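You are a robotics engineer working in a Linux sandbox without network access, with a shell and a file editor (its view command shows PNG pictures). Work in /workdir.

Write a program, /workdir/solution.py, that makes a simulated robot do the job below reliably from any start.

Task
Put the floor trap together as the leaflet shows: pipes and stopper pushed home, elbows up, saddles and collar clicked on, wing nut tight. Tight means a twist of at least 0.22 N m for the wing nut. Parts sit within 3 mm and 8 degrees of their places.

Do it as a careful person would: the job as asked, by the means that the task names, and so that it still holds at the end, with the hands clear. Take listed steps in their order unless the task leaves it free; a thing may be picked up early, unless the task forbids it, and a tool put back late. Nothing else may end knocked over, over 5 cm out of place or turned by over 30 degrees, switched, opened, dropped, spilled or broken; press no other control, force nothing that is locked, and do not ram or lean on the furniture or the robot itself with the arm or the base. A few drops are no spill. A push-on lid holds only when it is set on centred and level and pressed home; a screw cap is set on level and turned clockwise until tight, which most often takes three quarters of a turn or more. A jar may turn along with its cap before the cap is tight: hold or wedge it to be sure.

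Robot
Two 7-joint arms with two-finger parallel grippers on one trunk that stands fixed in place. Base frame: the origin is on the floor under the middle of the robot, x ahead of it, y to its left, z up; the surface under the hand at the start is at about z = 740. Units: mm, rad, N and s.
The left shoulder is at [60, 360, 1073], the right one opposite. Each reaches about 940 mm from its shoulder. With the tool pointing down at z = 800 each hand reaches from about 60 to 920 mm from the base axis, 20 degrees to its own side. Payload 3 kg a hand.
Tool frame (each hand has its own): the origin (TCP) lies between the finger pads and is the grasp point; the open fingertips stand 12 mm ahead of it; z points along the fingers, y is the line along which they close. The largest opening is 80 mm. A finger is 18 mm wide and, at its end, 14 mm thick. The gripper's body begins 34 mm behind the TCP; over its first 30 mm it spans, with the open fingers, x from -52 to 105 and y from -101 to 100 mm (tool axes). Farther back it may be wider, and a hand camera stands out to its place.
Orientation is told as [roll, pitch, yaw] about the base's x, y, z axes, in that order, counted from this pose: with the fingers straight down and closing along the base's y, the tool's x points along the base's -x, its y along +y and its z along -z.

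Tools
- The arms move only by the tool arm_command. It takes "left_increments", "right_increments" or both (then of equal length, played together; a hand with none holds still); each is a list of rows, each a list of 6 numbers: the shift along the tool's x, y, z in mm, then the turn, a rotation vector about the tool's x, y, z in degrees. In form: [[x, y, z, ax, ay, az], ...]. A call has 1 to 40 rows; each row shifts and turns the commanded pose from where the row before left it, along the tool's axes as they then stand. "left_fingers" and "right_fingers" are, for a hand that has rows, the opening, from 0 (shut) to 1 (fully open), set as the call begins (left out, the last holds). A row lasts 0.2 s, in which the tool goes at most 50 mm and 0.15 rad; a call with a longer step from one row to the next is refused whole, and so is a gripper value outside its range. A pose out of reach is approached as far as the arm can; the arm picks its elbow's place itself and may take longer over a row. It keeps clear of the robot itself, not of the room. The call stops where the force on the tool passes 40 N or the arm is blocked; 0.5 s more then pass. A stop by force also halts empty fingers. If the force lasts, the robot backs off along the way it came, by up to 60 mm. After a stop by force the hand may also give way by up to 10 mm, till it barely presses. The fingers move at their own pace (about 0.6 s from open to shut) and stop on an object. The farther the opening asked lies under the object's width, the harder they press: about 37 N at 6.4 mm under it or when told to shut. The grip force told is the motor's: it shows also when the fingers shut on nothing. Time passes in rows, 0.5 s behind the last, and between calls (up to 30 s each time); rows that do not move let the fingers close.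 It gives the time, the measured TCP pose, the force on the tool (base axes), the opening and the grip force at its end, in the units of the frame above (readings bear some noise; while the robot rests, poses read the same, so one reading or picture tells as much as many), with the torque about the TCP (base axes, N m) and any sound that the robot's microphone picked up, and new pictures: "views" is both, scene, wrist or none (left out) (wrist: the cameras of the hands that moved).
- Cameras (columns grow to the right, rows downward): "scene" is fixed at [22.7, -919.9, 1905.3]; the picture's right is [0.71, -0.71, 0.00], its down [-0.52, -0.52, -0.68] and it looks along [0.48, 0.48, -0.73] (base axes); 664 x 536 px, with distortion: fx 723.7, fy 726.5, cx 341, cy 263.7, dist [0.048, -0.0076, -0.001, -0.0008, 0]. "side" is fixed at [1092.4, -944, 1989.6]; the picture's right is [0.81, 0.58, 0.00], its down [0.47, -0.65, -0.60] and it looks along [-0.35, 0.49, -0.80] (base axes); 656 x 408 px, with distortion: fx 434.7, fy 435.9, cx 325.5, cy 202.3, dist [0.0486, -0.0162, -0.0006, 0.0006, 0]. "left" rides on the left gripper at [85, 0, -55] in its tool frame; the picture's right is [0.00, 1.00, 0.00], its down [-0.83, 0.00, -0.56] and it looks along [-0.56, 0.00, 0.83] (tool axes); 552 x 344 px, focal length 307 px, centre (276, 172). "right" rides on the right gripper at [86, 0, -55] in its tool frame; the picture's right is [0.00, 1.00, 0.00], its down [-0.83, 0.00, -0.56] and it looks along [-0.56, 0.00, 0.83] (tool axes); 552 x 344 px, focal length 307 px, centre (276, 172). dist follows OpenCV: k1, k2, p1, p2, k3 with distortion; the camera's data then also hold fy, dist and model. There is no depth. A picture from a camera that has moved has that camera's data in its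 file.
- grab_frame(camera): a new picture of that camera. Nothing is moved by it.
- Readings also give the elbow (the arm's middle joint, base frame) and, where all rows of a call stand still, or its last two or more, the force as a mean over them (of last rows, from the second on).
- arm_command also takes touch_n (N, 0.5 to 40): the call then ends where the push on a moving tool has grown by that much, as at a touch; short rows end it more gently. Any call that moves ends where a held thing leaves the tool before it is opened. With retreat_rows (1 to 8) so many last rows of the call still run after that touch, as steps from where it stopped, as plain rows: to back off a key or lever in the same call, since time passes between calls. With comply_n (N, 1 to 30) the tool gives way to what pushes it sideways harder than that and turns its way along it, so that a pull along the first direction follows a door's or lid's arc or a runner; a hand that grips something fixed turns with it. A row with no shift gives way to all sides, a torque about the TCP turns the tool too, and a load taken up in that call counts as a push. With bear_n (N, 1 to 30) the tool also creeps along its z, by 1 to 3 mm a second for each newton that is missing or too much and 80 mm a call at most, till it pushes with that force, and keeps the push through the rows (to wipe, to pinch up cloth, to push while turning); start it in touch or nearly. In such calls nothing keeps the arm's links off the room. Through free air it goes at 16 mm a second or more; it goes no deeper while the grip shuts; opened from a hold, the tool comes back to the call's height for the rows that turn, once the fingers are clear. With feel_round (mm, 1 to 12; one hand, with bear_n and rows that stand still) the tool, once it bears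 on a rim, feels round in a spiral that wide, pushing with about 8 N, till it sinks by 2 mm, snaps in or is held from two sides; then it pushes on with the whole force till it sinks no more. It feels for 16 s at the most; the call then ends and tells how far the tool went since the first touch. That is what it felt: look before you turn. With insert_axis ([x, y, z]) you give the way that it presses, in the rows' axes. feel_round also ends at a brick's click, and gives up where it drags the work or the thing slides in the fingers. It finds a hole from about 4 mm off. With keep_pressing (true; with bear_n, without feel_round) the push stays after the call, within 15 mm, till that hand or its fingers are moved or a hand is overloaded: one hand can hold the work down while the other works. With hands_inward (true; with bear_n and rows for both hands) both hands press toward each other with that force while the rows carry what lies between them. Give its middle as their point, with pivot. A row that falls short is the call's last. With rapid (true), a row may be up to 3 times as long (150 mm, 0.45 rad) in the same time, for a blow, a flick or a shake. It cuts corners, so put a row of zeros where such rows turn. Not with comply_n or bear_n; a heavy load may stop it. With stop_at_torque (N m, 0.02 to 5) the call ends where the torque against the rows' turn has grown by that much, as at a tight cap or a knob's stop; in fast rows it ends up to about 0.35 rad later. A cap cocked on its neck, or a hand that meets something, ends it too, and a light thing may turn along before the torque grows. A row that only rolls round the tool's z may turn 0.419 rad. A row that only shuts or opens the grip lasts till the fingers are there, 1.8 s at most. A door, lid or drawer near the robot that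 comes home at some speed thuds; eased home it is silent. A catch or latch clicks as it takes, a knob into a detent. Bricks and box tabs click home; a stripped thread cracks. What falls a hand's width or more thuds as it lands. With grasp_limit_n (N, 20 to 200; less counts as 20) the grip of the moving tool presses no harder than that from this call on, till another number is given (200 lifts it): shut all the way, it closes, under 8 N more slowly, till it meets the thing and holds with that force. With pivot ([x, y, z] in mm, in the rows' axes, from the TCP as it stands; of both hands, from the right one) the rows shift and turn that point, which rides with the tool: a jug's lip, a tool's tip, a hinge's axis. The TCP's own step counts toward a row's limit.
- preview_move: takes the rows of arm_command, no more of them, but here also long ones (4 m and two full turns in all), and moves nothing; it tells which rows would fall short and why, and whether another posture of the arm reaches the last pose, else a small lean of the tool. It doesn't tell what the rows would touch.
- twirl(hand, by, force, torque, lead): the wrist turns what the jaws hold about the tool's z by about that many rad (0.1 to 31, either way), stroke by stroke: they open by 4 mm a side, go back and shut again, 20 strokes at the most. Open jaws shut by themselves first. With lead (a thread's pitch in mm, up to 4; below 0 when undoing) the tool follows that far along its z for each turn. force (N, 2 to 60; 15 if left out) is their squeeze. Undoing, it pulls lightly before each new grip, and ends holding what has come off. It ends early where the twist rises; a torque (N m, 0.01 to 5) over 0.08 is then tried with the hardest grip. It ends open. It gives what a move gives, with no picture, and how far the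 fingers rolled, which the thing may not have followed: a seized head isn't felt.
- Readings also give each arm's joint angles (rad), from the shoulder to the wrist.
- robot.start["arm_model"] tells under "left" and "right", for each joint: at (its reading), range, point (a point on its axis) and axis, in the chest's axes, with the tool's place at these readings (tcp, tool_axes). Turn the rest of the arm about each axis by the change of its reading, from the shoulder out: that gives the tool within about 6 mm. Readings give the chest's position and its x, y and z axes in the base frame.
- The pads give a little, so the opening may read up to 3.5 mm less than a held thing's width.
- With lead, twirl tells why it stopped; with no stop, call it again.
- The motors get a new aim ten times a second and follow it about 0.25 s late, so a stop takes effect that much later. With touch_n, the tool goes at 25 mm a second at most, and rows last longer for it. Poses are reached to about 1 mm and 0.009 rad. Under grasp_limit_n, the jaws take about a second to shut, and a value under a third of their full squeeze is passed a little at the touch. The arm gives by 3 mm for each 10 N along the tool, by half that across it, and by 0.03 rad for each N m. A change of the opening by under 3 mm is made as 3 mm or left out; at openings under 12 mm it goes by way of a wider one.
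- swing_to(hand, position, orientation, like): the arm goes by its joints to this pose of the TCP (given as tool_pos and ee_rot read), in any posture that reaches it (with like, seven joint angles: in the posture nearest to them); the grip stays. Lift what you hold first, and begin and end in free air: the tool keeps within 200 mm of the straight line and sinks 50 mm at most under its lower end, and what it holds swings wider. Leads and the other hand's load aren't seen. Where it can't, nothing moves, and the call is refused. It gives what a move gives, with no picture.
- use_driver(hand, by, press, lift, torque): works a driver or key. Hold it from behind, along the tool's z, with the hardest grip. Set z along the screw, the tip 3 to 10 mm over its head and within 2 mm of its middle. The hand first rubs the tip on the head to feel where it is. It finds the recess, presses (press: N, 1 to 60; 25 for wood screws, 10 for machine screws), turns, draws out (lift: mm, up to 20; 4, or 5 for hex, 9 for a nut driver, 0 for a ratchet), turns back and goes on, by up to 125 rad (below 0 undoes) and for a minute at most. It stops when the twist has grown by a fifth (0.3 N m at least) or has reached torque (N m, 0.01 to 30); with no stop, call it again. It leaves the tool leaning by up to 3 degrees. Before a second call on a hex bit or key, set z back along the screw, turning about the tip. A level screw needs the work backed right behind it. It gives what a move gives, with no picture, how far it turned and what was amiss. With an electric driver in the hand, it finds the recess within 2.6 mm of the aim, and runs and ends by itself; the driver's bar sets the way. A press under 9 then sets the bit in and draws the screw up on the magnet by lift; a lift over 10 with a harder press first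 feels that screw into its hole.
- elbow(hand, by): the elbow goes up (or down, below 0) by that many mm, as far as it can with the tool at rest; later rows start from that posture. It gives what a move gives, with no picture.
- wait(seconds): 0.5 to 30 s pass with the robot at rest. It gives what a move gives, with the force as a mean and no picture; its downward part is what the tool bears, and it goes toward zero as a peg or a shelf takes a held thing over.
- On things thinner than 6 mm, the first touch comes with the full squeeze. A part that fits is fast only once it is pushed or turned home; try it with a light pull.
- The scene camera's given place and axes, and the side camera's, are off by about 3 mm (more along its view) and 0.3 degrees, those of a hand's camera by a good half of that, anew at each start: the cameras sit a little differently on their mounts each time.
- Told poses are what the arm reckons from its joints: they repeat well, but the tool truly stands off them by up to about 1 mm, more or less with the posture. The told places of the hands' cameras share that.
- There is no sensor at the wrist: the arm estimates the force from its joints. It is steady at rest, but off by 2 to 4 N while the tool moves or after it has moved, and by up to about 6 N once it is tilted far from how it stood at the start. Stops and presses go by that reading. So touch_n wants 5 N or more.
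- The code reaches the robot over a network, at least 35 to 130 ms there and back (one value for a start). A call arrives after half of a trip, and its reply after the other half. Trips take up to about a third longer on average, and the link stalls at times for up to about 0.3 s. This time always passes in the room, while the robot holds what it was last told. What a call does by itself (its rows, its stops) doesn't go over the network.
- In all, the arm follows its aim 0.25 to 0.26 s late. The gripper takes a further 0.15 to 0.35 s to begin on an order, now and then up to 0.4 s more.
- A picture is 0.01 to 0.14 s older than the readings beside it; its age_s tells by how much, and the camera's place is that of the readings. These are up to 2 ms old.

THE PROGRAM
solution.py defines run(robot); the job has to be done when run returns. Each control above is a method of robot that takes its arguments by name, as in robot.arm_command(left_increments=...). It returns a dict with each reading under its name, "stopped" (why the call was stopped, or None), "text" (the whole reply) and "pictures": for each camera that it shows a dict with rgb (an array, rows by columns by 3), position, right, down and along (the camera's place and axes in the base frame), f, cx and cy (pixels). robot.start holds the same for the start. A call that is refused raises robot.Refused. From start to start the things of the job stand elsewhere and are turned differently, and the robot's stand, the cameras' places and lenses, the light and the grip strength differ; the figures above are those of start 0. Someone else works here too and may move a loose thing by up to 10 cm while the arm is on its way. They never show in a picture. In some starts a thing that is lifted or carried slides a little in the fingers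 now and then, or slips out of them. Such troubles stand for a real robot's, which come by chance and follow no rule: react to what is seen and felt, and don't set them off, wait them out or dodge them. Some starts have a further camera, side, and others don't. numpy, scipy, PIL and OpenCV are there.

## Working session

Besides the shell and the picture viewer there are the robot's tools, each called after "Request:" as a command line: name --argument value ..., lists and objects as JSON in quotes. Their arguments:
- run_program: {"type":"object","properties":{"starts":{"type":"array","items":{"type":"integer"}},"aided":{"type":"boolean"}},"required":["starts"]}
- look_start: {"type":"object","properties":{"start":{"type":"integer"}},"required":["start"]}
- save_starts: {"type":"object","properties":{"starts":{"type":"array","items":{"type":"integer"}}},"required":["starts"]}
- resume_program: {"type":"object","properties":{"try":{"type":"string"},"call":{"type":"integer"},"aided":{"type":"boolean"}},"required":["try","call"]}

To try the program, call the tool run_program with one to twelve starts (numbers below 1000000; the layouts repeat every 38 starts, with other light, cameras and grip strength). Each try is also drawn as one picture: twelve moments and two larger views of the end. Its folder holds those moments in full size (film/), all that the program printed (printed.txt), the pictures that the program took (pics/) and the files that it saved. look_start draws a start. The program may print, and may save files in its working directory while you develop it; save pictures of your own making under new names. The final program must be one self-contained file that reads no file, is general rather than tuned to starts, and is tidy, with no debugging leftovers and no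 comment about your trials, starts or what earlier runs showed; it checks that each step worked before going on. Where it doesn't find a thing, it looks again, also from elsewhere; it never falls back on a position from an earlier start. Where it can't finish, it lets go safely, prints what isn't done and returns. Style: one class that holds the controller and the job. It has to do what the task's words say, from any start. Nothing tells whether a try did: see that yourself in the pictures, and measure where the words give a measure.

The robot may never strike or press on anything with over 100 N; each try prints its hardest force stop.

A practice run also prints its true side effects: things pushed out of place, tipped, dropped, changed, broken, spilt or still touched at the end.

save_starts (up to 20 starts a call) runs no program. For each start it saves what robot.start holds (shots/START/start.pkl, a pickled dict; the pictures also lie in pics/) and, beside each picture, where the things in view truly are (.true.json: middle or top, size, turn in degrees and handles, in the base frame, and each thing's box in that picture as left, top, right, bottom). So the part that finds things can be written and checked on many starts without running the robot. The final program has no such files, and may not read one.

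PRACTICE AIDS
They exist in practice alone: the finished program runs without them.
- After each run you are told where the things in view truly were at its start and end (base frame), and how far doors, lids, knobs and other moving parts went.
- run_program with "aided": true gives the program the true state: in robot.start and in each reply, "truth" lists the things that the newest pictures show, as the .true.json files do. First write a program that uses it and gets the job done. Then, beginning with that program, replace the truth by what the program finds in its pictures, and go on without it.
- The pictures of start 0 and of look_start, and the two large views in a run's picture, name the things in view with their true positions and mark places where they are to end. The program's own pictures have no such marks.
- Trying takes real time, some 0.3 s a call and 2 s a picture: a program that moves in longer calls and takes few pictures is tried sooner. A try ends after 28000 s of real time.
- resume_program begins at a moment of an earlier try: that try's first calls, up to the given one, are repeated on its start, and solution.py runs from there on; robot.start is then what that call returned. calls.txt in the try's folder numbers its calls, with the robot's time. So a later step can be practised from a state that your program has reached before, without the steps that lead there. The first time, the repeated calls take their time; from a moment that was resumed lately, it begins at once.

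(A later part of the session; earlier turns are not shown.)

```bash
cd /workdir && sed -n 900,1300p solution.py
```

```text
def taking_costs(chains, kind, pose, ground):
    """The cost of taking a part where it rests, for each swerve, arm and grip; swerves are tried only when needed."""
    grips, own = grips_of(kind), own_costs(kind, pose)
    costs = np.full((len(SWERVES), len(chains), len(own)), np.inf)
    costs[0] = [holding_costs(chain, kind, pose[None], True, ground)[0] for chain in chains]
    fallen = off_rest(kind, pose) > 20
    if kind.slides and (fallen or costs.min() > 5):
        ground, able = np.maximum(ground, relief(placed(kind.solids, pose))), np.isfinite(own)
        for row, swerve in zip(costs[1:], SWERVES[1:]):
            if fallen or not swerve[0] or costs.min() > 12:
                tools, openings = swerved(pose @ grips.tool[able], grips.opening[able], swerve)
                extra = own[able] + abs(swerve[0]) / 2 + abs(swerve[1]) / 4 + (openings - grips.opening[able]) / 12
                row[:, able] = [tool_costs(chain, tools, ground, openings) + extra for chain in chains]
    return costs + grips.cost


def seating_costs(chains, goal, ground):
    """The cost of bringing a part home, for each arm, seat and grip."""
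    grips, entries = grips_of(goal.kind), shift(*-goal.way * (goal.depth + 8)) @ goal.seats
    apt = (leaning(goal.seats[:, None] @ grips.tool) <= goal.lean) & (grips.width <= goal.span)
    seats = [holding_costs(chain, goal.kind, goal.seats, apt, ground) for chain in chains]
    entries = [holding_costs(chain, goal.kind, entries, np.isfinite(costs), ground)
               for chain, costs in zip(chains, seats)]
    return np.maximum(seats, entries) + np.c_[goal.costs] + grips.cost


def stretches(goals):
    """The solids of these goals' parts, both in their seats and just before them."""
    return [solid for goal in goals for back in (0, goal.depth + 8)
            for solid in placed(goal.kind.solids, shift(*-goal.way * back) @ goal.seats[0])]


def remaining(goal, pose):
    """How far a part at this pose still has to go along its goal's way, and how far beside that way it is."""
    offset = goal.seats[0, :3, 3] - goal.drop * Z - pose[:3, 3]
    return offset @ goal.way, norm(np.cross(offset, goal.way))


def inserted(goal, thing):
    """By how much a part is past the point where its goal's way begins; 0 if it is not on that way."""
    short, beside = remaining(goal, thing.pose)
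    on_the_way = thing.kind is goal.kind and beside < 12 and short > -6
    return max(0, goal.depth + goal.drop + 8 - short) if on_the_way else 0


def gap_to(solids, thing):
    return distance(solids, apply(thing.pose, thing.kind.points)).min()


def exposure(trap, ground, starts, ends):
    """The cost of carrying a part from these points to those: of passing near the floor, the pot and the outlet."""
    ways = np.linspace(starts, ends, 16, axis=-2)
    ways[..., 2] = np.maximum(ground[(4, *cells_under(ways))] + 26, TABLE + 60)
    edge, offset = np.maximum(inset(BENCH, trap, ways), 0), apply(inverse(trap), ways)[..., :2]
    risk = np.exp(-edge / (0.7 * (ways[..., 2] - TABLE) + 10))
    risk += np.interp(norm(offset), (40, 70, 130, 190), (0.5, 0.15, 0.1, 0.03))
    risk += np.interp(norm(offset - (170, 0)), (40, 110), (0.4, 0))
    return np.sum((risk[..., 1:] + risk[..., :-1]) * norm(np.diff(ways, axis=-2)), -1) / 50


def best_leg(thing, takes, gives, ends, last):
    """The cheapest arm, grip and end to bring a part to."""
    totals = takes.min(0)[:, None] + gives
    arm, end, grip = np.unravel_index(totals.argmin(), totals.shape)
    return Record(thing=thing, cost=totals[arm, end, grip], arm=arm, grip=grip, end=ends[end], last=last, tow=None,
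                  stroke=None, swerve=SWERVES[takes[:, arm, grip].argmin()])


def detour(chains, thing, takes, gives, stops, tolls, ground, choice=24):
    """The first leg of the cheapest way home by one or more of the stops; so many grips of each sort are tried."""
    kind, grips, gives = thing.kind, grips_of(thing.kind), gives + thing.shunned
    lies, bare = shift(700, 0, TABLE) @ kind.lies, relief([])
    alone = sum(crowding(bare, *hand_points(pose @ grips.tool, grips.opening)) + own_costs(kind, pose) for pose in lies)
    wanted = [cheapest(take, choice) | cheapest(give, choice) | cheapest(alone + grips.cost, choice)
              for take, give in zip(takes.min(0), gives)]
    holds = np.array([holding_costs(chain, kind, stops, tried, ground) for chain, tried in zip(chains, wanted)])
    holds += 2 + np.c_[tolls] / 2
    for _ in range(3):
        onward = np.c_[(holds + gives[:, None]).min((0, 2))]
        gives = np.minimum(gives, (holds + onward).min(1) + grips.cost + thing.shunned)
    return best_leg(thing, takes, holds + onward + 2 * thing.stops, stops, False)


def free_stops(kind, trap, ground, lies=None, count=14):
    """Poses, spread over the bench, at which a part can be set down clear of all else, on the board or beside it."""
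    lies = [yaw @ resting for resting in (kind.lies if lies is None else lies) for yaw in turns(Z, 30)]
    lies = np.array([shift(*-middle_of(kind, lie)[:2]) @ lie for lie in lies])
    shadows = np.array([apply(lie, kind.points[::3]) * (1, 1, 0) for lie in lies])
    spots = lattice(np.arange(460, 860, 20.0), np.arange(-600, 601, 20.0), [TABLE])
    spots = spots[inset(BENCH, trap, spots) > 72]
    edges = np.array([inset(KINDS["trap"].solids[0], trap, shadows + spot) for spot in spots])
    raised = inset(KINDS["trap"].solids[0], trap, spots) > 0
    spots[:, 2] += BOARD * raised
    fits = np.where(raised[:, None], edges.min(2) > 3, edges.max(2) < -15)
    fits &= [headroom(ground, shadows + spot, 2).min(1) > -HEADROOM[2] - 1 for spot in spots]
    around = np.minimum(spots[:, 2] - ground[(slice(None), *cells_under(spots))], 0).mean(0)
    merit, stops = fits.mean(1) + around / 50 - spots[:, 0] / 500 + np.minimum(inset(BENCH, trap, spots), 130) / 100, []
    for _ in range(count):
        best = np.argmax(np.where(fits.any(1), merit, -np.inf))
        stops += list(shift(*spots[best]) @ lies[fits[best]])
        fits[norm(spots - spots[best]) < 90] = False
    return np.array(stops)


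def ledges(trap, ground):
    """Poses in which the baffle lies flat on the board with its tab over the rim, where slanting fingers get at it."""
    baffle, board = KINDS["baffle"], KINDS["trap"].solids[0]
    poses = np.array([trap @ turn(Z, heading(normal)) @ shift(offset - 58, along) @ baffle.lies[0]
                      for normal, offset in zip(board.normals, board.offsets) for along in range(-150, 151, 30)])
    return poses[[headroom(ground, apply(pose, baffle.points), 2).min() > -HEADROOM[2] - 1
                  and inset(board, trap, apply(pose, 15 * Z)) > 40 for pose in poses]]


def righting(chains, thing, takes, trap, ground):
    """The leg that tips a fallen part as far towards a way of resting as one grip allows."""
    kind, up = thing.kind, thing.pose[2, :3]
    for share in (0.85, 0.7, 0.55, 0.4, 0):
        ups = [apply(turn(unit(np.cross(up, aim) + 1e-6 * Y), share * angle(up, aim)), up)
               for aim in kind.lies[:, 2, :3]]
        stops = free_stops(kind, trap, ground, [lie(kind, tipped) for tipped in ups], 6)
        holds = np.array([holding_costs(chain, kind, stops, np.isfinite(take), ground)
                          for chain, take in zip(chains, takes.min(0))])
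        leg = best_leg(thing, takes, holds + np.c_[off_rest(kind, stops)] / 10, stops, False)
        if leg.cost < 40:
            break
    return leg


def hauling(chains, ring, thing, ground):
    """Where to set a ring over a part, and by how much to draw it then so that a hand gets at the part."""
    points, middle = apply(thing.pose, thing.kind.points), middle_of(thing.kind, thing.pose)
    spots = lattice(*[np.arange(-28, 29, 2.0)] * 2, [0]) + (*middle[:2], points[:, 2].min() + 5)
    spots = spots[norm((points[::3] - spots[:, None])[..., :2]).max(1) < 48]
    around, best = np.maximum(ground, relief(placed(thing.kind.solids, thing.pose))), Record(cost=np.inf)
    for length, way in product((150, 115, 80), turns(Z, 15)[:, :3, 0]) if len(spots) else ():
        track = np.vstack([ring.points[::4] + gone * way for gone in np.linspace(0, length, 6)])
        clear = spots[headroom(ground, track + spots[:, None], 0).min(1) > 0]
        if len(clear):
            ends, drawn = shift(*clear[np.argmax(clear @ way)]) @ turns(Z, 20), shift(*(length - 10) * way) @ thing.pose
            costs = np.array([holding_costs(chain, ring, ends, True, around) for chain in chains])
            costs += [holding_costs(chain, ring, shift(*length * way) @ ends, np.isfinite(cost), ground)
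                      for chain, cost in zip(chains, costs)]
            if costs.min() < best.cost:
                costs += taking_costs(chains, thing.kind, drawn, ground).min()
                tow = Record(cost=costs.min(), costs=costs, ends=ends, haul=length * way, load=thing)
                best = min(best, tow, key=cost_of)
    return best


def shut_hands(*angles):
    """The tool at each yaw, lean and roll, and the points on its shut fingers."""
    tools = np.array([turn(Z, yaw) @ turn(Y, lean) @ turn(X, roll) @ DOWN for yaw, lean, roll in product(*angles)])
    return tools, np.array([apply(tool, finger_points(0)) for tool in tools])


def behind(points, track, ground):
    """Poses of the tool from which the shut fingers push a part along a track, and the cost of each."""
    way, middle, low, high = unit(track[-1, 0]), points.mean(0), points[:, 2].min(), points[:, 2].max()
    tools, tips = shut_hands(heading(way) + np.arange(0, 360, 30), range(-45, 46, 15), [0])
    front = np.where(tips[..., 2] < tips[..., 2].min(1, keepdims=True) + high - low, tips @ way, -99).max(1)
    rear = ((points - middle) @ way)[np.abs((points - middle) @ np.cross(way, Z)) < 16].min()
    tools[:, :3, 3] = middle * (1, 1, 0) + np.outer(rear - front - 5, way)
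    tips += tools[:, None, :3, 3]
    tools[:, 2, 3] = 0.5 - headroom(ground, tips + (track - track[0])[:, None], 0).min((0, 2))
    tools[:, 2, 3] = np.maximum(tools[:, 2, 3], low + 1.5 - tips[..., 2].min(1))
    low_enough = tools[:, 2, 3] + tips[..., 2].min(1) < (low + 2 * high) / 3
    return tools, np.where(low_enough, (leaning(tools) / 30) ** 2 + np.abs(tools[:, :3, 1] @ way), np.inf)


def crests(thing):
    """Points spread over the top of a part, and how steeply it falls away around each."""
    points = apply(thing.pose, thing.kind.points)
    xs, ys = (np.arange(low - 4, high + 6, 2.0) for low, high in zip(points.min(0)[:2], points.max(0)))
    spots, eye = lattice(xs, ys, [TABLE]), points.mean(0) + 1e5 * Z
    hits = first_hit(placed(thing.kind.solids, thing.pose), eye, spots - eye)
    spots[:, 2] = eye[2] - (eye[2] - TABLE) * np.minimum(hits, 1)
    falls = spots[:, 2] - cv2.erode(spots[:, 2].reshape(len(xs), -1), np.ones((5, 5))).ravel()
    high = [k for k in np.argsort(falls) if spots[k, 2] > spots[:, 2].max() - 2]
    spread = np.take(high, np.unique(spots[high, :2] // 10, axis=0, return_index=True)[1])
    return spots[spread], falls[spread]


def atop(chains, thing, around):
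    """Poses of the tool at which the shut fingertips all but touch the top of a part, and the cost of each."""
    spots, falls = crests(thing)
    tools, tips = shut_hands(range(0, 360, 10), range(-72, 73, 6), (0, 10, -10, 20, -20))
    tools[:, :3, 3] = 4 * Z - [row[row[:, 2] < row[:, 2].min() + 0.5].mean(0) for row in tips]
    poses = np.concatenate([shift(*spot) @ tools for spot in spots])
    costs = 4 + np.repeat(np.minimum(falls, 10), len(tools)) + (leaning(poses) / 45) ** 2 + 4 * np.abs(poses[:, 2, 1])
    room = np.min([tool_costs(chain, poses, around, np.zeros(len(poses))) for chain in chains], 0)
    good = cheapest(costs + room, 150)
    return poses[good], costs[good]


def shoving(chains, thing, trap, ground):
    """The leg on which the shut fingers push a part, or drag it by its top, to where a hand gets at it."""
    points = apply(thing.pose, thing.kind.points)
    around, best = np.maximum(ground, relief(placed(thing.kind.solids, thing.pose))), Record(cost=np.inf)
    snug, (drags, strains) = np.minimum(headroom(ground, points, 1), 0) - 2, atop(chains, thing, around)
    for length, way in product((150, 110, 75, 40), turns(Z, 15)[:, :3, 0]):
        track = np.multiply.outer(np.linspace(8, length, 8), way)[:, None]
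        if (headroom(ground, points + track, 0) < snug).any() or inset(BENCH, trap, points + track[-1]).min() < 50:
            continue
        pushes, efforts = behind(points, track, ground)
        tools, extra = np.vstack([pushes, drags]), np.r_[efforts, strains]
        costs = extra + length / 40 + np.array([
            np.max([tool_costs(chain, shift(*gone * way) @ tools, ground if gone else around, np.zeros(len(tools)))
                    for gone in np.linspace(0, length, 4)], 0) for chain in chains])
        arm, k = np.unravel_index(costs.argmin(), costs.shape)
        if costs[arm, k] < best.cost:
            end = shift(*(length - 5) * way) @ thing.pose
            cost = costs[arm, k] + taking_costs(chains, thing.kind, end, ground).min()
            leg = Record(thing=thing, cost=cost, arm=arm, end=end, start=tools[k], stroke=length * way,
                         drags=k >= len(pushes))
            best = min(best, leg, key=cost_of)
    return best


def pressing(chains, goal, pose, ground):
    """The arm and the tool's pose with which the fingertips touch a part at its anvil, and what that costs."""
    around = shift(*(pose - goal.seats[0])[:3, 3]) @ goal.seats @ shift(*goal.anvil)
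    tools = [at @ turn(Y, lean) @ DOWN @ flip for at in around for lean in range(-60, 61, 15) for flip in turns(Z, 180)]
    tools = np.array([tool @ shift(-9 * np.sign((goal.way @ tool[:3, 0]).round(1)), 0, -12) for tool in tools])
    spread = np.full(len(tools), float(goal.spread))
    costs = [tool_costs(chain, shift(*-6 * goal.way) @ tools, ground, spread) for chain in chains]
    costs += angle(tools[:, :3, 2], goal.way) / 30
    arm, best = np.unravel_index(costs.argmin(), costs.shape)
    return Record(arm=arm, tool=tools[best], cost=costs[arm, best])


# ---------------------------------------------------------------- the controller and the job

HOVER = 100.0  # how far over a grip the hand looks at the part
FOUND, SURE = 0.45, 0.66  # the scores at which a thing counts as seen, and as seen beyond doubt
PITCH, TWIST = 1.25, 0.5  # the nut's thread in mm, and the twist in N m that it has to withstand, with room to spare
SURVEY = [  # the x, y, z, yaw and pitch from which the left hand looks over the bench; the right mirrors it
    (540, 420, 1080, 0, 18), (720, 480, 1070, 0, 15), (720, 500, 1060, -90, 10), (690, 250, 1060, 75, 10),
    (720, 130, 1070, 0, 15), (540, 120, 1080, 0, 18)]


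class Setback(Exception):
    """A move went wrong in a way that a new look and another try may mend."""


class Mishap(Setback):
    """A setback by which other things may have been moved: a part fell, or the hand met something."""


class Impasse(Exception):
    """The job cannot go on."""


class FloorTrap:
    """Finds the trap and its parts with the hands' cameras and puts them together in the leaflet's order."""

    def __init__(self, robot):
        self.robot, self.readings = robot, dict(robot.start)
        self.arms = [Record(hand=hand, side=side, chain=arm_chain(robot.start, hand), bias=np.eye(4), camera=CAMERA,
                            wood=None, held=None, choice=None, grip=None, width=0.0, opening=80.0, parked=False)
                     for hand, side in (("right", -1), ("left", 1))]
        self.chains = [arm.chain for arm in self.arms]
        for arm in self.arms:
            arm.aim = self.told(arm)
        self.trap, self.goals, self.last, self.doubtful = None, leaflet_steps(), None, []
        self.snapped = self.popped = False
        self.fixed, self.things = [box(420, 1100, -700, 700, 0, TABLE + 200)], []
        self.ground = relief(self.fixed)

    # ------------------------------------------------------------ readings and plain moves

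    def reading(self, arm, name):
        return np.array(self.readings[f"{arm.hand}_{name}"])

    def told(self, arm):
        pose = shift(*self.reading(arm, "tool_pos"))
        pose[:3, :3] = Rotation.from_euler("xyz", self.reading(arm, "ee_rot")).as_matrix()
        return pose @ DOWN

    def tool(self, arm):
        """Where the fingers truly are."""
        return arm.bias @ self.told(arm)

    def aimed(self, arm):
        """Where the fingers are told to be."""
        return arm.bias @ arm.aim

    def command(self, arm, name, **arguments):
        """Makes one call; tells whether it ran to its end."""
        self.readings.update(getattr(self.robot, name)(**arguments))
        arm.parked = False
        sounds = [line for line in self.readings["text"].split("\n") if line.startswith("heard")]
        self.snapped |= any("snap" in line or "click" in line for line in sounds)
        self.popped |= any("pop" in line for line in sounds)
        whole = not self.readings["stopped"] and "out of reach" not in self.readings["text"]
        if not whole:
            arm.aim = self.told(arm)
        left = "left the tool" in (self.readings["stopped"] or "")
        if arm.held and (left or self.reading(arm, "gripper_width") < max(2.0, 0.5 * arm.width)):
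            thing, arm.held = arm.held, None
            thing.pose, thing.lost = self.tool(arm) @ inverse(arm.grip), True
            self.fingers(arm, arm.opening)
            raise Mishap(f"the {thing.name} slipped out of the fingers")
        return whole

    def move(self, arm, *poses, pace=40.0, spin=8.0, **options):
        """Leads the fingers straight from pose to pose, so many mm and degrees a row; tells whether they got there."""
        rows = []
        for pose in poses:
            start = arm.aim
            whole = difference(start, inverse(arm.bias) @ pose)
            count = int(np.ceil(max(norm(whole[:3]) / pace, norm(whole[3:]) / spin, 1)))
            for share in np.arange(1, count + 1) / count:
                row = difference(arm.aim, start @ nudge(share * whole))
                rows.append([*row[:3].round(1).tolist(), *row[3:].round(2).tolist()])
                arm.aim = arm.aim @ nudge(rows[-1])
        return all(self.command(arm, "arm_command", **{f"{arm.hand}_increments": rows[k:k + 40]}, **options)
                   for k in range(0, len(rows), 40))

    def glide(self, arm, *poses, **options):
        """A move that nothing should be in the way of."""
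        if not self.move(arm, *poses, **options):
            raise (Mishap if self.readings["stopped"] else Setback)(f"the {arm.hand} hand did not get through")

    def fingers(self, arm, opening):
        rows = {f"{arm.hand}_increments": [[0.0] * 6] * 4, f"{arm.hand}_fingers": float(opening) / 80}
        self.command(arm, "arm_command", **rows)

    def lift(self, arm, height, up=Z):
        self.glide(arm, shift(*height * up) @ self.aimed(arm), pace=20)

    def descend(self, arm, pose, up=Z):
        """Takes the hand sideways till it is over a pose, and then gently down to it."""
        height = max(0, (self.aimed(arm) - pose)[:3, 3] @ up)
        self.glide(arm, shift(*height * up) @ pose, pose, pace=5, touch_n=12)

    def release(self, arm, opening):
        """Takes the strain off the part and lets go of it."""
        thing, arm.held = arm.held, None
        thing.pose = self.tool(arm) @ inverse(arm.grip)
        self.move(arm, self.tool(arm))
        self.fingers(arm, opening)

    def free(self, arm):
        """Raises an empty hand gently, with another opening of the fingers whenever they catch on something."""
        for opening in (80, arm.opening, 80):
            self.move(arm, shift(z=60) @ self.tool(arm), pace=5, touch_n=15)
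            if not self.readings["stopped"]:
                return
            self.fingers(arm, opening)
        raise Impasse(f"the {arm.hand} hand is caught")

    def travel(self, arm, target):
        for other in self.arms:
            if other is not arm:
                self.park(other)
        self.cruise(arm, target)

    def cruise(self, arm, target):
        """Takes the hand up, over all that is known along a way that its joints can follow, and down to a pose."""
        arm.aim = self.told(arm)
        start, count = self.tool(arm), 18
        posture = postures(arm.chain, [target])[0][0]
        joints = np.linspace(self.reading(arm, "joint angles"), posture, count)
        tools = forward(arm.chain, joints)[0]
        misses = np.linspace(difference(tools[0], start), difference(tools[-1], target), count)
        tools = tools @ np.array([nudge(miss) for miss in misses])
        points = hand_points(tools, np.full(count, self.reading(arm, "gripper_width")))[0]
        if arm.held:
            load = apply(inverse(arm.grip), arm.held.kind.points)
            points = np.concatenate([points, [apply(tool, load) for tool in tools]], 1)
        balls, radii = arm_balls(arm.chain, joints)
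        room = np.min([headroom(self.ground, points, 4).min(1) - 8, points[..., 2].min(1) - TABLE - 60,
                       (balls[..., 2] - radii - self.ground[(-2, *cells_under(balls))]).min(1) - 10], 0)
        needed = np.pad(np.maximum(tools[:, 2, 3] - room, np.linspace(start[2, 3], target[2, 3], count)), 1, "edge")
        tools[:, 2, 3] = np.minimum(np.maximum.accumulate(needed)[2:], np.maximum.accumulate(needed[::-1])[:1:-1])
        self.glide(arm, *tools, pace=20 if arm.held else 40)
        self.straighten(arm)
        self.glide(arm, target, pace=25)

    def straighten(self, arm):
        """Brings the elbow to where the planner takes it to be."""
        joints, reached = postures(arm.chain, [arm.aim])
        if reached[0] and np.abs(joints[0] - self.reading(arm, "joint angles")).max() > 0.2:
            angles = Rotation.from_matrix((arm.aim @ DOWN)[:3, :3]).as_euler("xyz")
            with suppress(self.robot.Refused):
                self.command(arm, "swing_to", hand=arm.hand, position=arm.aim[:3, 3].tolist(),
                             orientation=angles.tolist(), like=joints[0].tolist())

    def park(self, arm):
        if not arm.parked:
            self.cruise(arm, shift(380, 500 * arm.side, 1090) @ DOWN)
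            arm.parked = True

    # ------------------------------------------------------------ looking

    def look(self, arm):
        self.command(arm, "grab_frame", camera=arm.hand)
        picture = self.readings["pictures"][arm.hand]
        view = make_view(picture, self.tool(arm), arm.camera, self.reading(arm, "gripper_width"))
        view.wood = arm.wood
        return view
```

```bash
cd /workdir && sed -n 1300,1620p solution.py
```

```text
        return view

    def looks(self, arm, tools):
        """Pictures from those of these poses that the hand gets to."""
        views = []
        for tool, reached in zip(tools, postures(arm.chain, tools)[1]):
            with suppress(Setback):
                if reached:
                    self.travel(arm, tool)
                    views.append(self.look(arm))
        return views

    def overview(self, arm, offset=0.0):
        return self.looks(arm, [shift(x + offset, arm.side * (y + offset), z) @ turn(Z, arm.side * yaw + offset)
                                @ turn(Y, pitch) @ DOWN for x, y, z, yaw, pitch in SURVEY])

    def circle(self, arm, point, away, yaws):
        """Pictures of a point from several sides, each with the hand as upright as its reach allows."""
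        outward = unit(np.cross(point - arm.chain.points[0], Z))
        tools = []
        for yaw in yaws:
            tries = [turn(outward, lean) @ turn(Z, arm.side * yaw) @ DOWN for lean in (0, 15, 30, 45)]
            tries = np.array([shift(*(point - apply(tool @ CAMERA, away * Z))) @ tool for tool in tries])
            costs = tool_costs(arm.chain, tries, self.ground + 25, np.full(len(tries), 80.0))
            tools += [tool for tool, cost in zip(tries, costs) if cost < 4][:1]
        return self.looks(arm, tools) if tools else []

    def solids(self, *without):
        things = [thing for thing in self.things if not thing.lost and all(thing is not other for other in without)]
        return [solid for thing in things for solid in placed(thing.kind.solids, thing.pose)]

    def scenery(self, *without):
        """What may hide a part: the trap without its board, and the other things."""
        return placed(KINDS["trap"].solids[1:], self.trap) + self.solids(*without)

    def map_without(self, *things):
        self.ground = relief(self.fixed + self.solids(*things))
        return self.ground

    def find_trap(self):
        """Finds the trap and, by looking at it from all round, how each camera and each hand truly sits."""
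        for arm in self.arms:
            self.park(arm)
        views = {arm.hand: [] for arm in self.arms}
        for offset in (0, 30, -30):
            for arm in self.arms:
                views[arm.hand] += self.overview(arm, offset)
                self.park(arm)
                arm.wood = wood_tones(views[arm.hand])
                for view in views[arm.hand]:
                    view.wood = arm.wood
            found = search(KINDS["trap"], sum(views.values(), []), [], [], {0: np.ones(CELLS, bool)})
            if found and found[0].score > 0.22:
                break
        else:
            raise Setback("the trap is nowhere to be seen")
        rough = found[0].pose
        self.ground = relief([box(-200, 200, -600, 600, 0, 80, rough), box(-60, 60, -60, 60, 0, 170, rough),
                              box(200, 470, -330, 380, 0, 255, rough @ shift(90))])
        for arm in self.arms:
            views[arm.hand] += self.circle(arm, apply(rough, 50 * Z), 290, (70, 20, -35, -90, -135, -180))
            arm.camera, seen = calibrate(views[arm.hand], rough)
            self.park(arm)
            self.trap = shift(z=TABLE + BOARD - seen[2, 3]) @ seen if self.trap is None else self.trap
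            arm.bias = self.trap @ inverse(seen)
            for view in views[arm.hand]:
                view.pose, view.fingers = arm.bias @ view.tool @ arm.camera, placed(view.fingers, arm.bias)
        self.fixed = placed(KINDS["trap"].solids, self.trap)
        for goal in self.goals:
            goal.seats, goal.way = self.trap @ goal.seats, self.trap[:3, :3] @ goal.way
        return sum(views.values(), [])

    def search(self, kind, views, count=1, fallen=False, near=None):
        """Where these views show things of a kind on the bench or the board, anywhere or near a point."""
        on_board = inset(KINDS["trap"].solids[0], self.trap, SPOTS)
        allowed = inset(BENCH, self.trap, SPOTS) > 0
        allowed &= SPOTS[..., 0] < 1020 if near is None else norm((SPOTS - near)[..., :2]) < 220
        floors = {0: allowed & (on_board < 25), BOARD: allowed & (on_board > -10)}
        return search(kind, views, self.scenery(), self.scenery(), floors, count, fallen)

    def search_trap(self, kind, views):
        """Where these views show a part that has fallen into its seat, or that lies on the trap in any other way."""
        tops = relief(self.scenery())[(4, *cells_under(SPOTS))] - TABLE
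        near = norm(SPOTS - self.trap[:3, 3]) < 200
        floors = {floor: near & (tops > floor) for floor in range(12, 160, 12)}
        alike = self.solids(*(thing for thing in self.things if thing.kind.colour != kind.colour))
        seats = [shift(*-back * goal.way) @ goal.seats[0] for goal in self.goals if goal.kind is kind
                 for back in np.arange(-goal.drop, goal.depth + 1, 5)]
        return search(kind, views, self.scenery(), alike, floors, 1, True, seats)

    def take_stock(self):
        views = self.find_trap()
        self.things = [Record(name=name, kind=kind, pose=None, goal=None, lost=True, loose=bool(kind.pinches),
                              judged=None, sought=0, shunned=0, stops=0)
                       for name, kind in KINDS.items() if name != "trap" for _ in range(kind.count)]
        for least, kind in product((SURE - 0.1, FOUND), KINDS.values()):
            while lost := [thing for thing in self.things if thing.kind is kind and thing.lost]:
                places = [found for found in self.search(kind, views, len(lost)) if found.score > least]
                for thing, found in zip(lost, places):
                    thing.pose, thing.lost = found.pose, False
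                if not places:
                    break
        for thing in self.things:
            if not thing.lost and np.allclose(thing.pose[2], (shift(z=TABLE) @ thing.kind.rests[0])[2]):
                self.fixed += placed(thing.kind.holder, thing.pose @ inverse(thing.kind.rests[0]))
        if self.things[0].lost:
            self.fixed.append(box(290, 470, -330, 380, 0, 255, self.trap))

    def surround(self, point):
        """Close pictures of a point from all round."""
        arm = self.arms[int(point[1] > 0)]
        self.map_without()
        self.fingers(arm, 80)
        return self.circle(arm, point, 330, (60, -20, -100, -170))

    def leads(self, thing):
        """Where a lost part may be: where it was, and what looks at the trap and over the whole bench suggest."""
        fallen = thing.pose is not None
        if fallen:
            yield thing.pose
            if views := self.surround(apply(self.trap, 60 * Z)):
                yield from (place.pose for place in self.search_trap(thing.kind, views) if place.score > 0.35)
        for offset in (30, -30):
            self.map_without()
            views = [view for arm in self.arms for view in self.overview(arm, offset)]
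            yield from (place.pose for place in self.search(thing.kind, views, 1, fallen))

    def seek(self, thing):
        """Looks closely wherever a lost part may be, till it is found."""
        kind, found = thing.kind, Record(score=0)
        taken = placed(KINDS["trap"].solids, self.trap) + self.solids()
        for guess in self.leads(thing):
            point = middle_of(kind, guess)
            point[2] = min(point[2], self.map_without()[(0, *cells_under(point))] + 15)
            if views := self.surround(point):
                fits = [refine(kind, guess, views, self.scenery(), True), *self.search(kind, views, 1, True, point)]
                fits = [fit for fit in fits if overlap(kind, fit.pose, taken) < 0.15]
                found = max([found, *fits], key=lambda fit: fit.score)
            if found.score > SURE:
                break
        thing.sought += 1
        if found.score > FOUND:
            twins = found.pose @ kind.twins
            thing.pose, thing.lost, thing.sought = twins[off_rest(kind, twins).argmin()], False, 0

    def review(self):
        """Looks over the whole bench, and counts each loose part that no longer lies as it did as lost."""
        self.map_without()
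        views = [view for arm in self.arms for view in self.overview(arm)]
        for thing in self.loose(self.trap[:3, 3]):
            found = settle(thing.kind, thing.pose, views, self.scenery(thing), 2)
            thing.lost = found.score < SURE - 0.1 or norm(found.moved[:3]) > 4

    # ------------------------------------------------------------ handling

    def take(self, thing, leg):
        """Looks at a part from over its grip, twice on the way down, and takes it, unless that needs a new plan."""
        arm, grips, planned = self.arms[leg.arm], grips_of(thing.kind), thing.pose
        grip, others = grips.tool[leg.grip], self.scenery(thing)
        up = Z if leg.swerve.any() else way_out(thing.kind, planned, leg.grip)
        self.map_without()
        tool, opening = swerved(thing.pose @ grip, grips.opening[leg.grip], leg.swerve)
        self.fingers(arm, opening)
        self.travel(arm, shift(*HOVER * up) @ tool)
        for height in (40, 0):
            view = self.look(arm)
            found = settle(thing.kind, thing.pose, [view], others, 2.5)
            if height and (turned := refine(thing.kind, thing.pose, [view], others)).score > found.score + 0.1:
                found = turned
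            if found.score < FOUND:
                thing.lost = True
                raise Setback(f"the {thing.name} is not where it was")
            thing.pose = least_turned(found.pose @ thing.kind.twins, planned)
            change = difference(planned @ grip, thing.pose @ grip)
            if norm(change[:3]) > 8 or norm(change[3:]) > 10:
                return False
            tool = swerved(thing.pose @ grip, grips.opening[leg.grip], leg.swerve)[0]
            self.descend(arm, shift(*height * up) @ tool, up)
        self.fingers(arm, 0)
        width = self.reading(arm, "gripper_width")
        if not -4.5 < width - grips.width[leg.grip] < 2.5:
            self.fingers(arm, opening)
            raise Setback(f"the fingers missed the {thing.name}")
        arm.held, arm.choice, arm.grip, arm.width, arm.opening = thing, leg.grip, grip, width, grips.opening[leg.grip]
        self.map_without(thing)
        return True

    def withdraw(self, arm, goal):
        """Lifts the held part, out of its seat if it is partly in. Tells whether it came or withstood the pull."""
        start, depth = self.aimed(arm), inserted(goal, arm.held)
        if depth and not self.move(arm, shift(*-depth * goal.way) @ start, pace=2, touch_n=20):
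            self.move(arm, start)
            self.snapped = remaining(goal, arm.held.pose)[0] < 1.6
            return False
        self.lift(arm, 25)
        return True

    def see_held(self, arm, view):
        """Finds out how the part has slid in the fingers and, if enough of it shows, how it has turned."""
        solids, tool = arm.held.kind.solids, self.tool(arm)
        pose = tool @ inverse(arm.grip)
        free = np.repeat([True, visible_edges(view, placed(solids, pose), []).weights.sum() > 70], 3)
        near, far = (fit(solids, pose, tool @ shift(z=PAD), free * leeway, [view])
                     for leeway in ([1.5, 0.6, 1.5, 0.5, 0, 1], [6, 0.6, 6, 1.5, 9, 4]))
        margin = 1.03 if abs(far.moved[4]) > 2 else 1.25
        found = far if far.quality * far.seen > margin * near.quality * near.seen + 4 else near
        if found.quality > 0.3:
            arm.grip = inverse(found.pose) @ tool

    def see_seat(self, arm, view, seat):
        """The shift of the trap around a seat, as this view shows it."""
        solids = placed(KINDS["trap"].solids, self.trap) + self.solids(*(thing for thing in self.things if thing.loose))
        near = [solid for solid in solids if distance([solid], seat[None, :3, 3])[0] < 90]
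        held = placed(arm.held.kind.solids, self.tool(arm) @ inverse(arm.grip))
        found = fit(near, np.eye(4), seat, [0.8, 0.8, 0.5, 0, 0, 0], [view], held + solids)
        return found.pose if found.quality > 0.3 and found.seen > 60 else np.eye(4)

    def set_down(self, arm, pose):
        """Lowers the held part till it touches and lets go; if it may come to rest otherwise, it counts as lost."""
        thing = arm.held
        self.travel(arm, shift(z=40) @ pose @ arm.grip)
        self.see_held(arm, self.look(arm))
        end = pose @ arm.grip
        if self.move(arm, shift(z=40) @ end, shift(z=8) @ end, pace=5, touch_n=12):
            self.move(arm, shift(z=-3) @ end, pace=1, touch_n=5)
        thing.lost = self.ahead(arm, -Z, end) > 4 or off_rest(thing.kind, pose) > 5
        self.release(arm, arm.opening)
        thing.pose = pose
        self.lift(arm, 60, way_out(thing.kind, pose, arm.choice))

    def haul(self, arm, leg):
        """Sets the held collar over a part that no hand gets at, and draws the part nearer."""
        self.travel(arm, shift(z=60) @ leg.end @ arm.grip)
        self.see_held(arm, self.look(arm))
        self.descend(arm, leg.end @ arm.grip)
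        self.move(arm, shift(*leg.tow.haul) @ self.aimed(arm), pace=4, touch_n=12)
        leg.tow.load.pose = shift(*leg.tow.haul) @ leg.tow.load.pose
        self.lift(arm, 70)
        self.map_without(arm.held)
        leg.tow.load.lost = True

    def shove(self, arm, leg):
        """Pushes or drags a part that no hand gets at out into the open."""
        self.map_without()
        self.fingers(arm, 0)
        self.travel(arm, shift(z=60) @ leg.start)
        leg.thing.lost = True
        self.descend(arm, leg.start)
        if leg.drags and not self.move(arm, shift(z=-10) @ leg.start, pace=1, touch_n=5):
            self.move(arm, shift(z=-5) @ self.aimed(arm))
        self.move(arm, shift(*leg.stroke) @ self.aimed(arm), pace=4, touch_n=15)
        leg.thing.pose = leg.end
        self.move(arm, shift(*5 * (Z if leg.drags else -unit(leg.stroke))) @ self.aimed(arm))
        self.lift(arm, 80)

    def line_up(self, arm, goal, seat):
        """Brings a part before its seat, and returns the seat as it shows from there."""
        back, seen = shift(*-goal.way * (goal.depth + 8)), seat
        self.travel(arm, shift(z=60) @ back @ seat @ arm.grip)
        for _ in range(2):
            view = self.look(arm)
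            self.see_held(arm, view)
            seen = self.see_seat(arm, view, seen) @ seat
            self.descend(arm, back @ seen @ arm.grip)
        return seen

    def ahead(self, arm, way, end):
        """How far the fingers still have to go, along a way, to a pose."""
        return (end[:3, 3] - self.tool(arm)[:3, 3]) @ way

    def enter(self, arm, goal, end):
        """Slides a part nearly home, feeling round where it meets the rim; backs off if it doesn't go in."""
        self.move(arm, shift(*-goal.way * 2.5 * bool(goal.force)) @ end, pace=2, touch_n=10)
        if self.ahead(arm, goal.way, end) > 4.5 and not self.snapped:
            self.command(arm, "arm_command", **{f"{arm.hand}_increments": [[0.0] * 6] * 3}, bear_n=8, feel_round=4,
                         insert_axis=(goal.way @ self.told(arm)[:3, :3]).tolist())
            arm.aim = self.told(arm)
        ahead = self.ahead(arm, goal.way, end)
        if self.snapped or ahead < min(goal.depth / 2, 7):
            return True
        self.move(arm, shift(*-goal.way * (goal.depth + 8 - ahead)) @ self.tool(arm), pace=4)
        return False

    def push(self, arm, way, end, most):
        """Pushes harder and harder till something snaps, the force is reached or the fingers slide past the end."""
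        idle = min(self.reading(arm, "wrist_force") @ way, 2)
        for _ in range(30 if most else 0):
            if self.snapped or idle - self.reading(arm, "wrist_force") @ way >= most or self.ahead(arm, way, end) < -4:
                break
            if not self.move(arm, shift(*1.2 * way) @ self.aimed(arm)):
                break

    def twist(self, arm):
        """The torque about the vertical after a short rest."""
        self.command(arm, "wait", seconds=0.5)
        return self.reading(arm, "wrist_torque")[2]

    def screw(self, arm):
        """Turns the nut down, in half turns with a new grip for each; tells whether it got tight."""
        thing, grip, arm.opening = arm.held, arm.grip, 58
        lowest = self.trap[2, 3] + 168.5
        height = max(lowest, self.tool(arm)[2, 3] + 0.5)
        sense, idle = np.sign(arm.chain.axes[6] @ arm.chain.tool[:3, 2]), [self.twist(arm)]

        def roll(degrees, rise=0.0, **options):
            nut, shares = self.aimed(arm) @ inverse(grip), np.linspace(0, 1, 2 + int(abs(degrees) / 20))[1:]
            poses = [shift(*nut[:3, 3] + share * rise * Z) @ turn(Z, -share * degrees) @ shift(*-nut[:3, 3]) @ nut
                     for share in shares]
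            return self.move(arm, *(pose @ grip for pose in poses), spin=20, **options)

        for _ in range(30):
            stroke = max(0, 90 + sense * np.degrees(arm.chain.limits[6].mean() - self.reading(arm, "joint angles")[6]))
            sink = min(PITCH * stroke / 360, height - lowest)
            if stroke > 10 and not roll(stroke, -sink, stop_at_torque=0.35):
                for _ in range(24):
                    roll(4)
                    if all(self.twist(arm) - np.median(idle) > TWIST for _ in range(4)):
                        return True
            arm.held, height = None, height - sink
            self.fingers(arm, arm.opening)
            idle.append(self.reading(arm, "wrist_torque")[2])
```

```bash
cd /workdir && sed -n 1620,1892p solution.py
```

```text
            idle.append(self.reading(arm, "wrist_torque")[2])
            roll(-180, height - self.aimed(arm)[2, 3])
            self.fingers(arm, 0)
            arm.held = thing
        return False

    def press(self, thing, goal):
        """Presses a part home with the fingertips; returns the arm that is over it afterwards, if one gets there."""
        plan = pressing(self.chains, goal, thing.pose, self.map_without())
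        if not np.isfinite(plan.cost):
            return None
        arm, start = self.arms[plan.arm], shift(*-10 * goal.way) @ plan.tool
        end = shift(*remaining(goal, thing.pose)[0] * goal.way) @ plan.tool
        self.fingers(arm, goal.spread)
        self.travel(arm, shift(z=40) @ start)
        self.descend(arm, start)
        self.move(arm, end, pace=2, touch_n=7)
        self.push(arm, goal.way, shift(*6 * goal.way) @ end, 34 if goal.snaps else max(goal.force, 12) + 6)
        self.move(arm, start, pace=5)
        self.lift(arm, 70)
        return arm

    def shortfall(self, arm, thing, goal):
        """Looks how far a part that was let go is from home. One that is not on its way in counts as loose again."""
        kind, others = thing.kind, self.scenery(thing)
        for closely in (False, True):
            views = self.surround(thing.pose[:3, 3]) if closely else [self.look(arm)]
            found = max((fit(kind.solids, thing.pose, thing.pose, [leeway] * 6, views, others)
                         for leeway in (2, 5)[:1 + closely]), key=lambda found: found.quality)
            short, beside = remaining(goal, found.pose)
            if found.quality > 0.33 and beside < 3.5 and short < 0.7 * goal.depth + 2:
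                thing.pose = found.pose if short > 1.5 else thing.pose
                return short
        thing.loose = thing.lost = True
        raise Setback(f"the {thing.name} is not in its place")

    def fit_in(self, arm, goal, seat):
        """Brings the held part to its seat and pushes it in."""
        self.snapped = False
        for _ in range(3):
            end = self.line_up(arm, goal, seat) @ arm.grip
            if self.enter(arm, goal, end):
                self.push(arm, goal.way, end, goal.force)
                return
        raise Setback(f"the {goal.name} does not go in")

    def secure(self, arm, goal):
        """Lets go of a part that is held in its seat, and makes sure that it is fast; tells whether it is."""
        thing, tight = arm.held, goal.threaded and self.screw(arm)
        self.release(arm, arm.opening)
        home = shift(z=-goal.drop) @ least_turned((goal.seats[:, None] @ goal.kind.twins).reshape(-1, 4, 4), thing.pose)
        thing.pose[:3, 3], thing.goal, thing.loose = home[:3, 3], goal, False
        self.lift(arm, 70)
        for pressed in (False, True):
            if tight or goal.snaps and self.snapped:
                thing.pose = home
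                return True
            if self.shortfall(arm, thing, goal) < (2.8 if pressed else 1.6) and not (goal.snaps or goal.threaded):
                return True
            if not (pressed or goal.threaded):
                arm = self.press(thing, goal) or arm
        if goal.refits == 3:
            return False
        thing.loose, goal.refits = True, goal.refits + 1
        raise Setback(f"the {goal.name} is not fast")

    def mend(self):
        """After something has popped off: looks at all that had snapped in, and presses home again what has moved."""
        self.popped = False
        for thing in [thing for thing in self.things if thing.goal and thing.goal.snaps and not thing.loose]:
            views, others = self.surround(thing.pose[:3, 3]), self.scenery(thing)
            starts = [shift(*-back * thing.goal.way) @ thing.pose for back in (0, 6, 12, 18)]
            found = max((fit(thing.kind.solids, pose, pose, [2.5] * 6, views, others) for pose in starts),
                        key=lambda found: found.quality)
            if found.quality > 0.33 and remaining(thing.goal, found.pose)[0] > 1.6:
                home, thing.pose, self.snapped = thing.pose, found.pose, False
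                self.press(thing, thing.goal)
                thing.pose = home
                if not self.snapped:
                    self.doubtful.append(thing.name)

    # ------------------------------------------------------------ the job

    def loose(self, point, name=None):
        """The parts that lie about, of one kind or of any, the nearest to a point first."""
        things = [thing for thing in self.things if thing.loose and not thing.lost and name in (None, thing.name)]
        return sorted(things, key=lambda thing: norm(middle_of(thing.kind, thing.pose)[:2] - point[:2]))

    def takes(self, thing, *without):
        return taking_costs(self.chains, thing.kind, thing.pose, self.map_without(thing, *without)) + thing.shunned

    def tolls(self, thing, stops, end):
        """What each of the stops adds to the cost of carrying a part to an end."""
        start, stops, end = middle_of(thing.kind, thing.pose), stops[:, :3, 3], end[:3, 3]
        by_stops = exposure(self.trap, self.ground, start, stops) + exposure(self.trap, self.ground, stops, end)
        return np.maximum(by_stops - exposure(self.trap, self.ground, start, end), 0)

    def aside(self, thing, *without):
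        """The leg to a stop where a part is in no one's way and can still be taken when the rest is built."""
        takes = self.takes(thing, *without)
        later = relief(self.fixed + self.solids(thing) + stretches(self.goals))
        stops = [stop for stop in free_stops(thing.kind, self.trap, later)
                 if norm(stop[:2, 3] - thing.pose[:2, 3]) > 80 and norm(stop[:2, 3] - self.trap[:2, 3]) > 240]
        if not stops or not np.isfinite(takes).any():
            return Record(cost=np.inf)
        goal = next(goal for goal in self.goals if goal.kind is thing.kind)
        gives = seating_costs(self.chains, goal, self.ground).min(1)
        stops = np.array(stops)
        return detour(self.chains, thing, takes, gives, stops, self.tolls(thing, stops, goal.seats[0]), later)

    def route(self, thing, ends, costs, *without):
        """The next leg of a part's way to one of these ends: the last, if that is easy, or else one to a stop."""
        takes = self.takes(thing, *without)
        leg = best_leg(thing, takes, costs, ends, True)
        if leg.cost > 7 and np.isfinite(takes).any():
            stops, choice = free_stops(thing.kind, self.trap, self.ground), 24
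            if thing.name == "baffle":
                stops, choice = np.vstack([stops, ledges(self.trap, self.ground)]), 150
            gives, tolls = costs.min(1), self.tolls(thing, stops, ends[0])
            leg = min(leg, detour(self.chains, thing, takes, gives, stops, tolls, self.ground, choice), key=cost_of)
        return leg

    def homeward(self, thing, goal, *without):
        costs = seating_costs(self.chains, goal, self.map_without(thing, *without))
        return self.route(thing, goal.seats, costs, *without)

    def in_the_way(self):
        """A part that a pipe would run into, or that would be hard to take once the trap is built, if there is one."""
        built = self.fixed + self.solids(*self.loose(self.trap[:3, 3]))
        for thing in self.loose(self.trap[:3, 3]):
            gap = gap_to(stretches(self.goals), thing)
            if thing.kind is not self.goals[0].kind and thing.judged is not thing.pose and gap < 150:
                last = max(k for k, goal in enumerate(self.goals) if goal.kind is thing.kind)
                before = [s for goal in self.goals[:last] for s in placed(goal.kind.solids, goal.seats[0])]
                now, then = (taking_costs(self.chains, thing.kind, thing.pose, relief(built + more)).min()
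                             for more in ([], before))
                if gap < 8 or then > max(min(now, 18) + 2, 5):
                    return thing
                thing.judged = thing.pose
        return None

    def fetching(self, thing, *without):
        """The collar's next leg on its way to draw a part nearer."""
        for collar in self.loose(self.trap[:3, 3], "collar"):
            tow = hauling(self.chains, collar.kind, thing, self.map_without(collar, thing, *without))
            if np.isfinite(tow.cost):
                leg = self.route(collar, tow.ends, tow.costs)
                leg.tow = tow
                return leg
        return Record(cost=np.inf)

    def pushing(self, thing, *without):
        return shoving(self.chains, thing, self.trap, self.map_without(thing, *without))

    def cleared(self, thing, planner):
        """A part's leg by this planner or, if a neighbour is much in its way, the leg that moves the neighbour."""
        leg = planner(thing)
        if leg.cost > 25:
            for other in self.loose(middle_of(thing.kind, thing.pose))[1:4]:
                eased = planner(thing, other).cost < min(leg.cost - 15, 99)
                if eased and np.isfinite((away := self.aside(other)).cost):
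                    return away
        return leg

    def unblock(self, thing, planner):
        """The next leg for a part that may be hard to get at; it may have to be righted, fetched or shoved first."""
        leg = self.cleared(thing, planner)
        if leg.cost > 40 and off_rest(thing.kind, thing.pose) > 20:
            leg = min(leg, righting(self.chains, thing, self.takes(thing), self.trap, self.ground), key=cost_of)
        if leg.cost > 40:
            leg = min(leg, self.cleared(thing, self.fetching), key=cost_of)
        if not np.isfinite(leg.cost) and (push := self.cleared(thing, self.pushing)).cost < self.takes(thing).min():
            return push
        return leg

    def choose(self, goal):
        """The next leg towards a goal."""
        while thing := self.in_the_way():
            if np.isfinite((leg := self.unblock(thing, self.aside)).cost):
                return leg
            thing.judged = thing.pose
        legs, things = [], sorted(self.loose(goal.seats[0, :3, 3], goal.name), key=lambda thing: thing is not self.last)
        blocking = [[part for part in things if gap_to(stretches(goals), part) < 8] for goals in ([goal], self.goals)]
        for thing in blocking[0] or blocking[1] or things:
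            legs.append(self.homeward(thing, goal))
            if legs[-1].cost < 25:
                return legs[-1]
        for thing in [leg.thing for leg in sorted(legs, key=cost_of)]:
            if np.isfinite((leg := self.unblock(thing, lambda part, *more: self.homeward(part, goal, *more))).cost):
                return leg
        raise Impasse(f"no grip leads the {goal.name} to its place")

    def advance(self, goal):
        """Carries out one leg towards a goal; tells whether the goal is reached."""
        for thing in self.things:
            needed = thing.kind is goal.kind and not self.loose(goal.seats[0, :3, 3], goal.name)
            if thing.loose and thing.lost and thing.sought <= needed:
                self.seek(thing)
        if not self.loose(goal.seats[0, :3, 3], goal.name):
            raise Impasse(f"no {goal.name} is to be seen")
        leg = self.choose(goal)
        arm, thing, self.last = self.arms[leg.arm], leg.thing, leg.thing
        if leg.stroke is not None:
            self.shove(arm, leg)
            return False
        try:
            if not self.take(thing, leg):
                return False
            came = self.withdraw(arm, goal)
            if came and (leg.tow or not leg.last):
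                if leg.last:
                    self.haul(arm, leg)
                self.set_down(arm, thing.pose if leg.last else leg.end)
                thing.judged, thing.stops = leg.end if leg.tow else None, thing.stops + 1
                return False
            if came:
                self.fit_in(arm, goal, leg.end)
            if not self.secure(arm, goal):
                self.doubtful.append(goal.name)
            return True
        except Setback:
            if not thing.lost:
                thing.shunned = thing.shunned + 4 * similar_grips(thing.kind, leg.grip)
                thing.lost = thing.loose and arm.held is None
            raise

    def recover(self):
        """Sets down what is held, where it was taken or else where it is, and raises the hands."""
        for arm in self.arms:
            with suppress(Setback):
                if arm.held:
                    self.set_down(arm, arm.held.pose)
            with suppress(Setback):
                if arm.held:
                    self.move(arm, shift(z=TABLE - self.tool(arm)[2, 3]) @ self.tool(arm), pace=5, touch_n=8)
                    arm.held.lost = True
                    self.release(arm, arm.opening)
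            if self.tool(arm)[2, 3] < TABLE + 200:
                self.free(arm)

    def achieve(self, goal):
        for _ in range(16):
            try:
                if self.popped:
                    self.mend()
                if self.advance(goal):
                    return
            except (Setback, self.robot.Refused) as setback:
                print(f"Trying again: {setback}.")
                self.recover()
                if isinstance(setback, Mishap):
                    self.review()
        raise Impasse(f"the {goal.name} could not be fitted")

    def assemble(self):
        try:
            self.take_stock()
            while self.goals:
                self.achieve(self.goals[0])
                self.goals.pop(0)
            if self.popped:
                self.mend()
        except (Setback, Impasse, self.robot.Refused) as reason:
            print(f"Stopping: {reason}.")
        for arm in self.arms:
            with suppress(Setback):
                self.park(arm)
        undone = [f"{name} (not surely fast)" for name in self.doubtful] + [goal.name for goal in self.goals]
        print("Not done: " + ", ".join(undone) if undone else "The floor trap is put together.")


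def run(robot):
    FloorTrap(robot).assemble()
```

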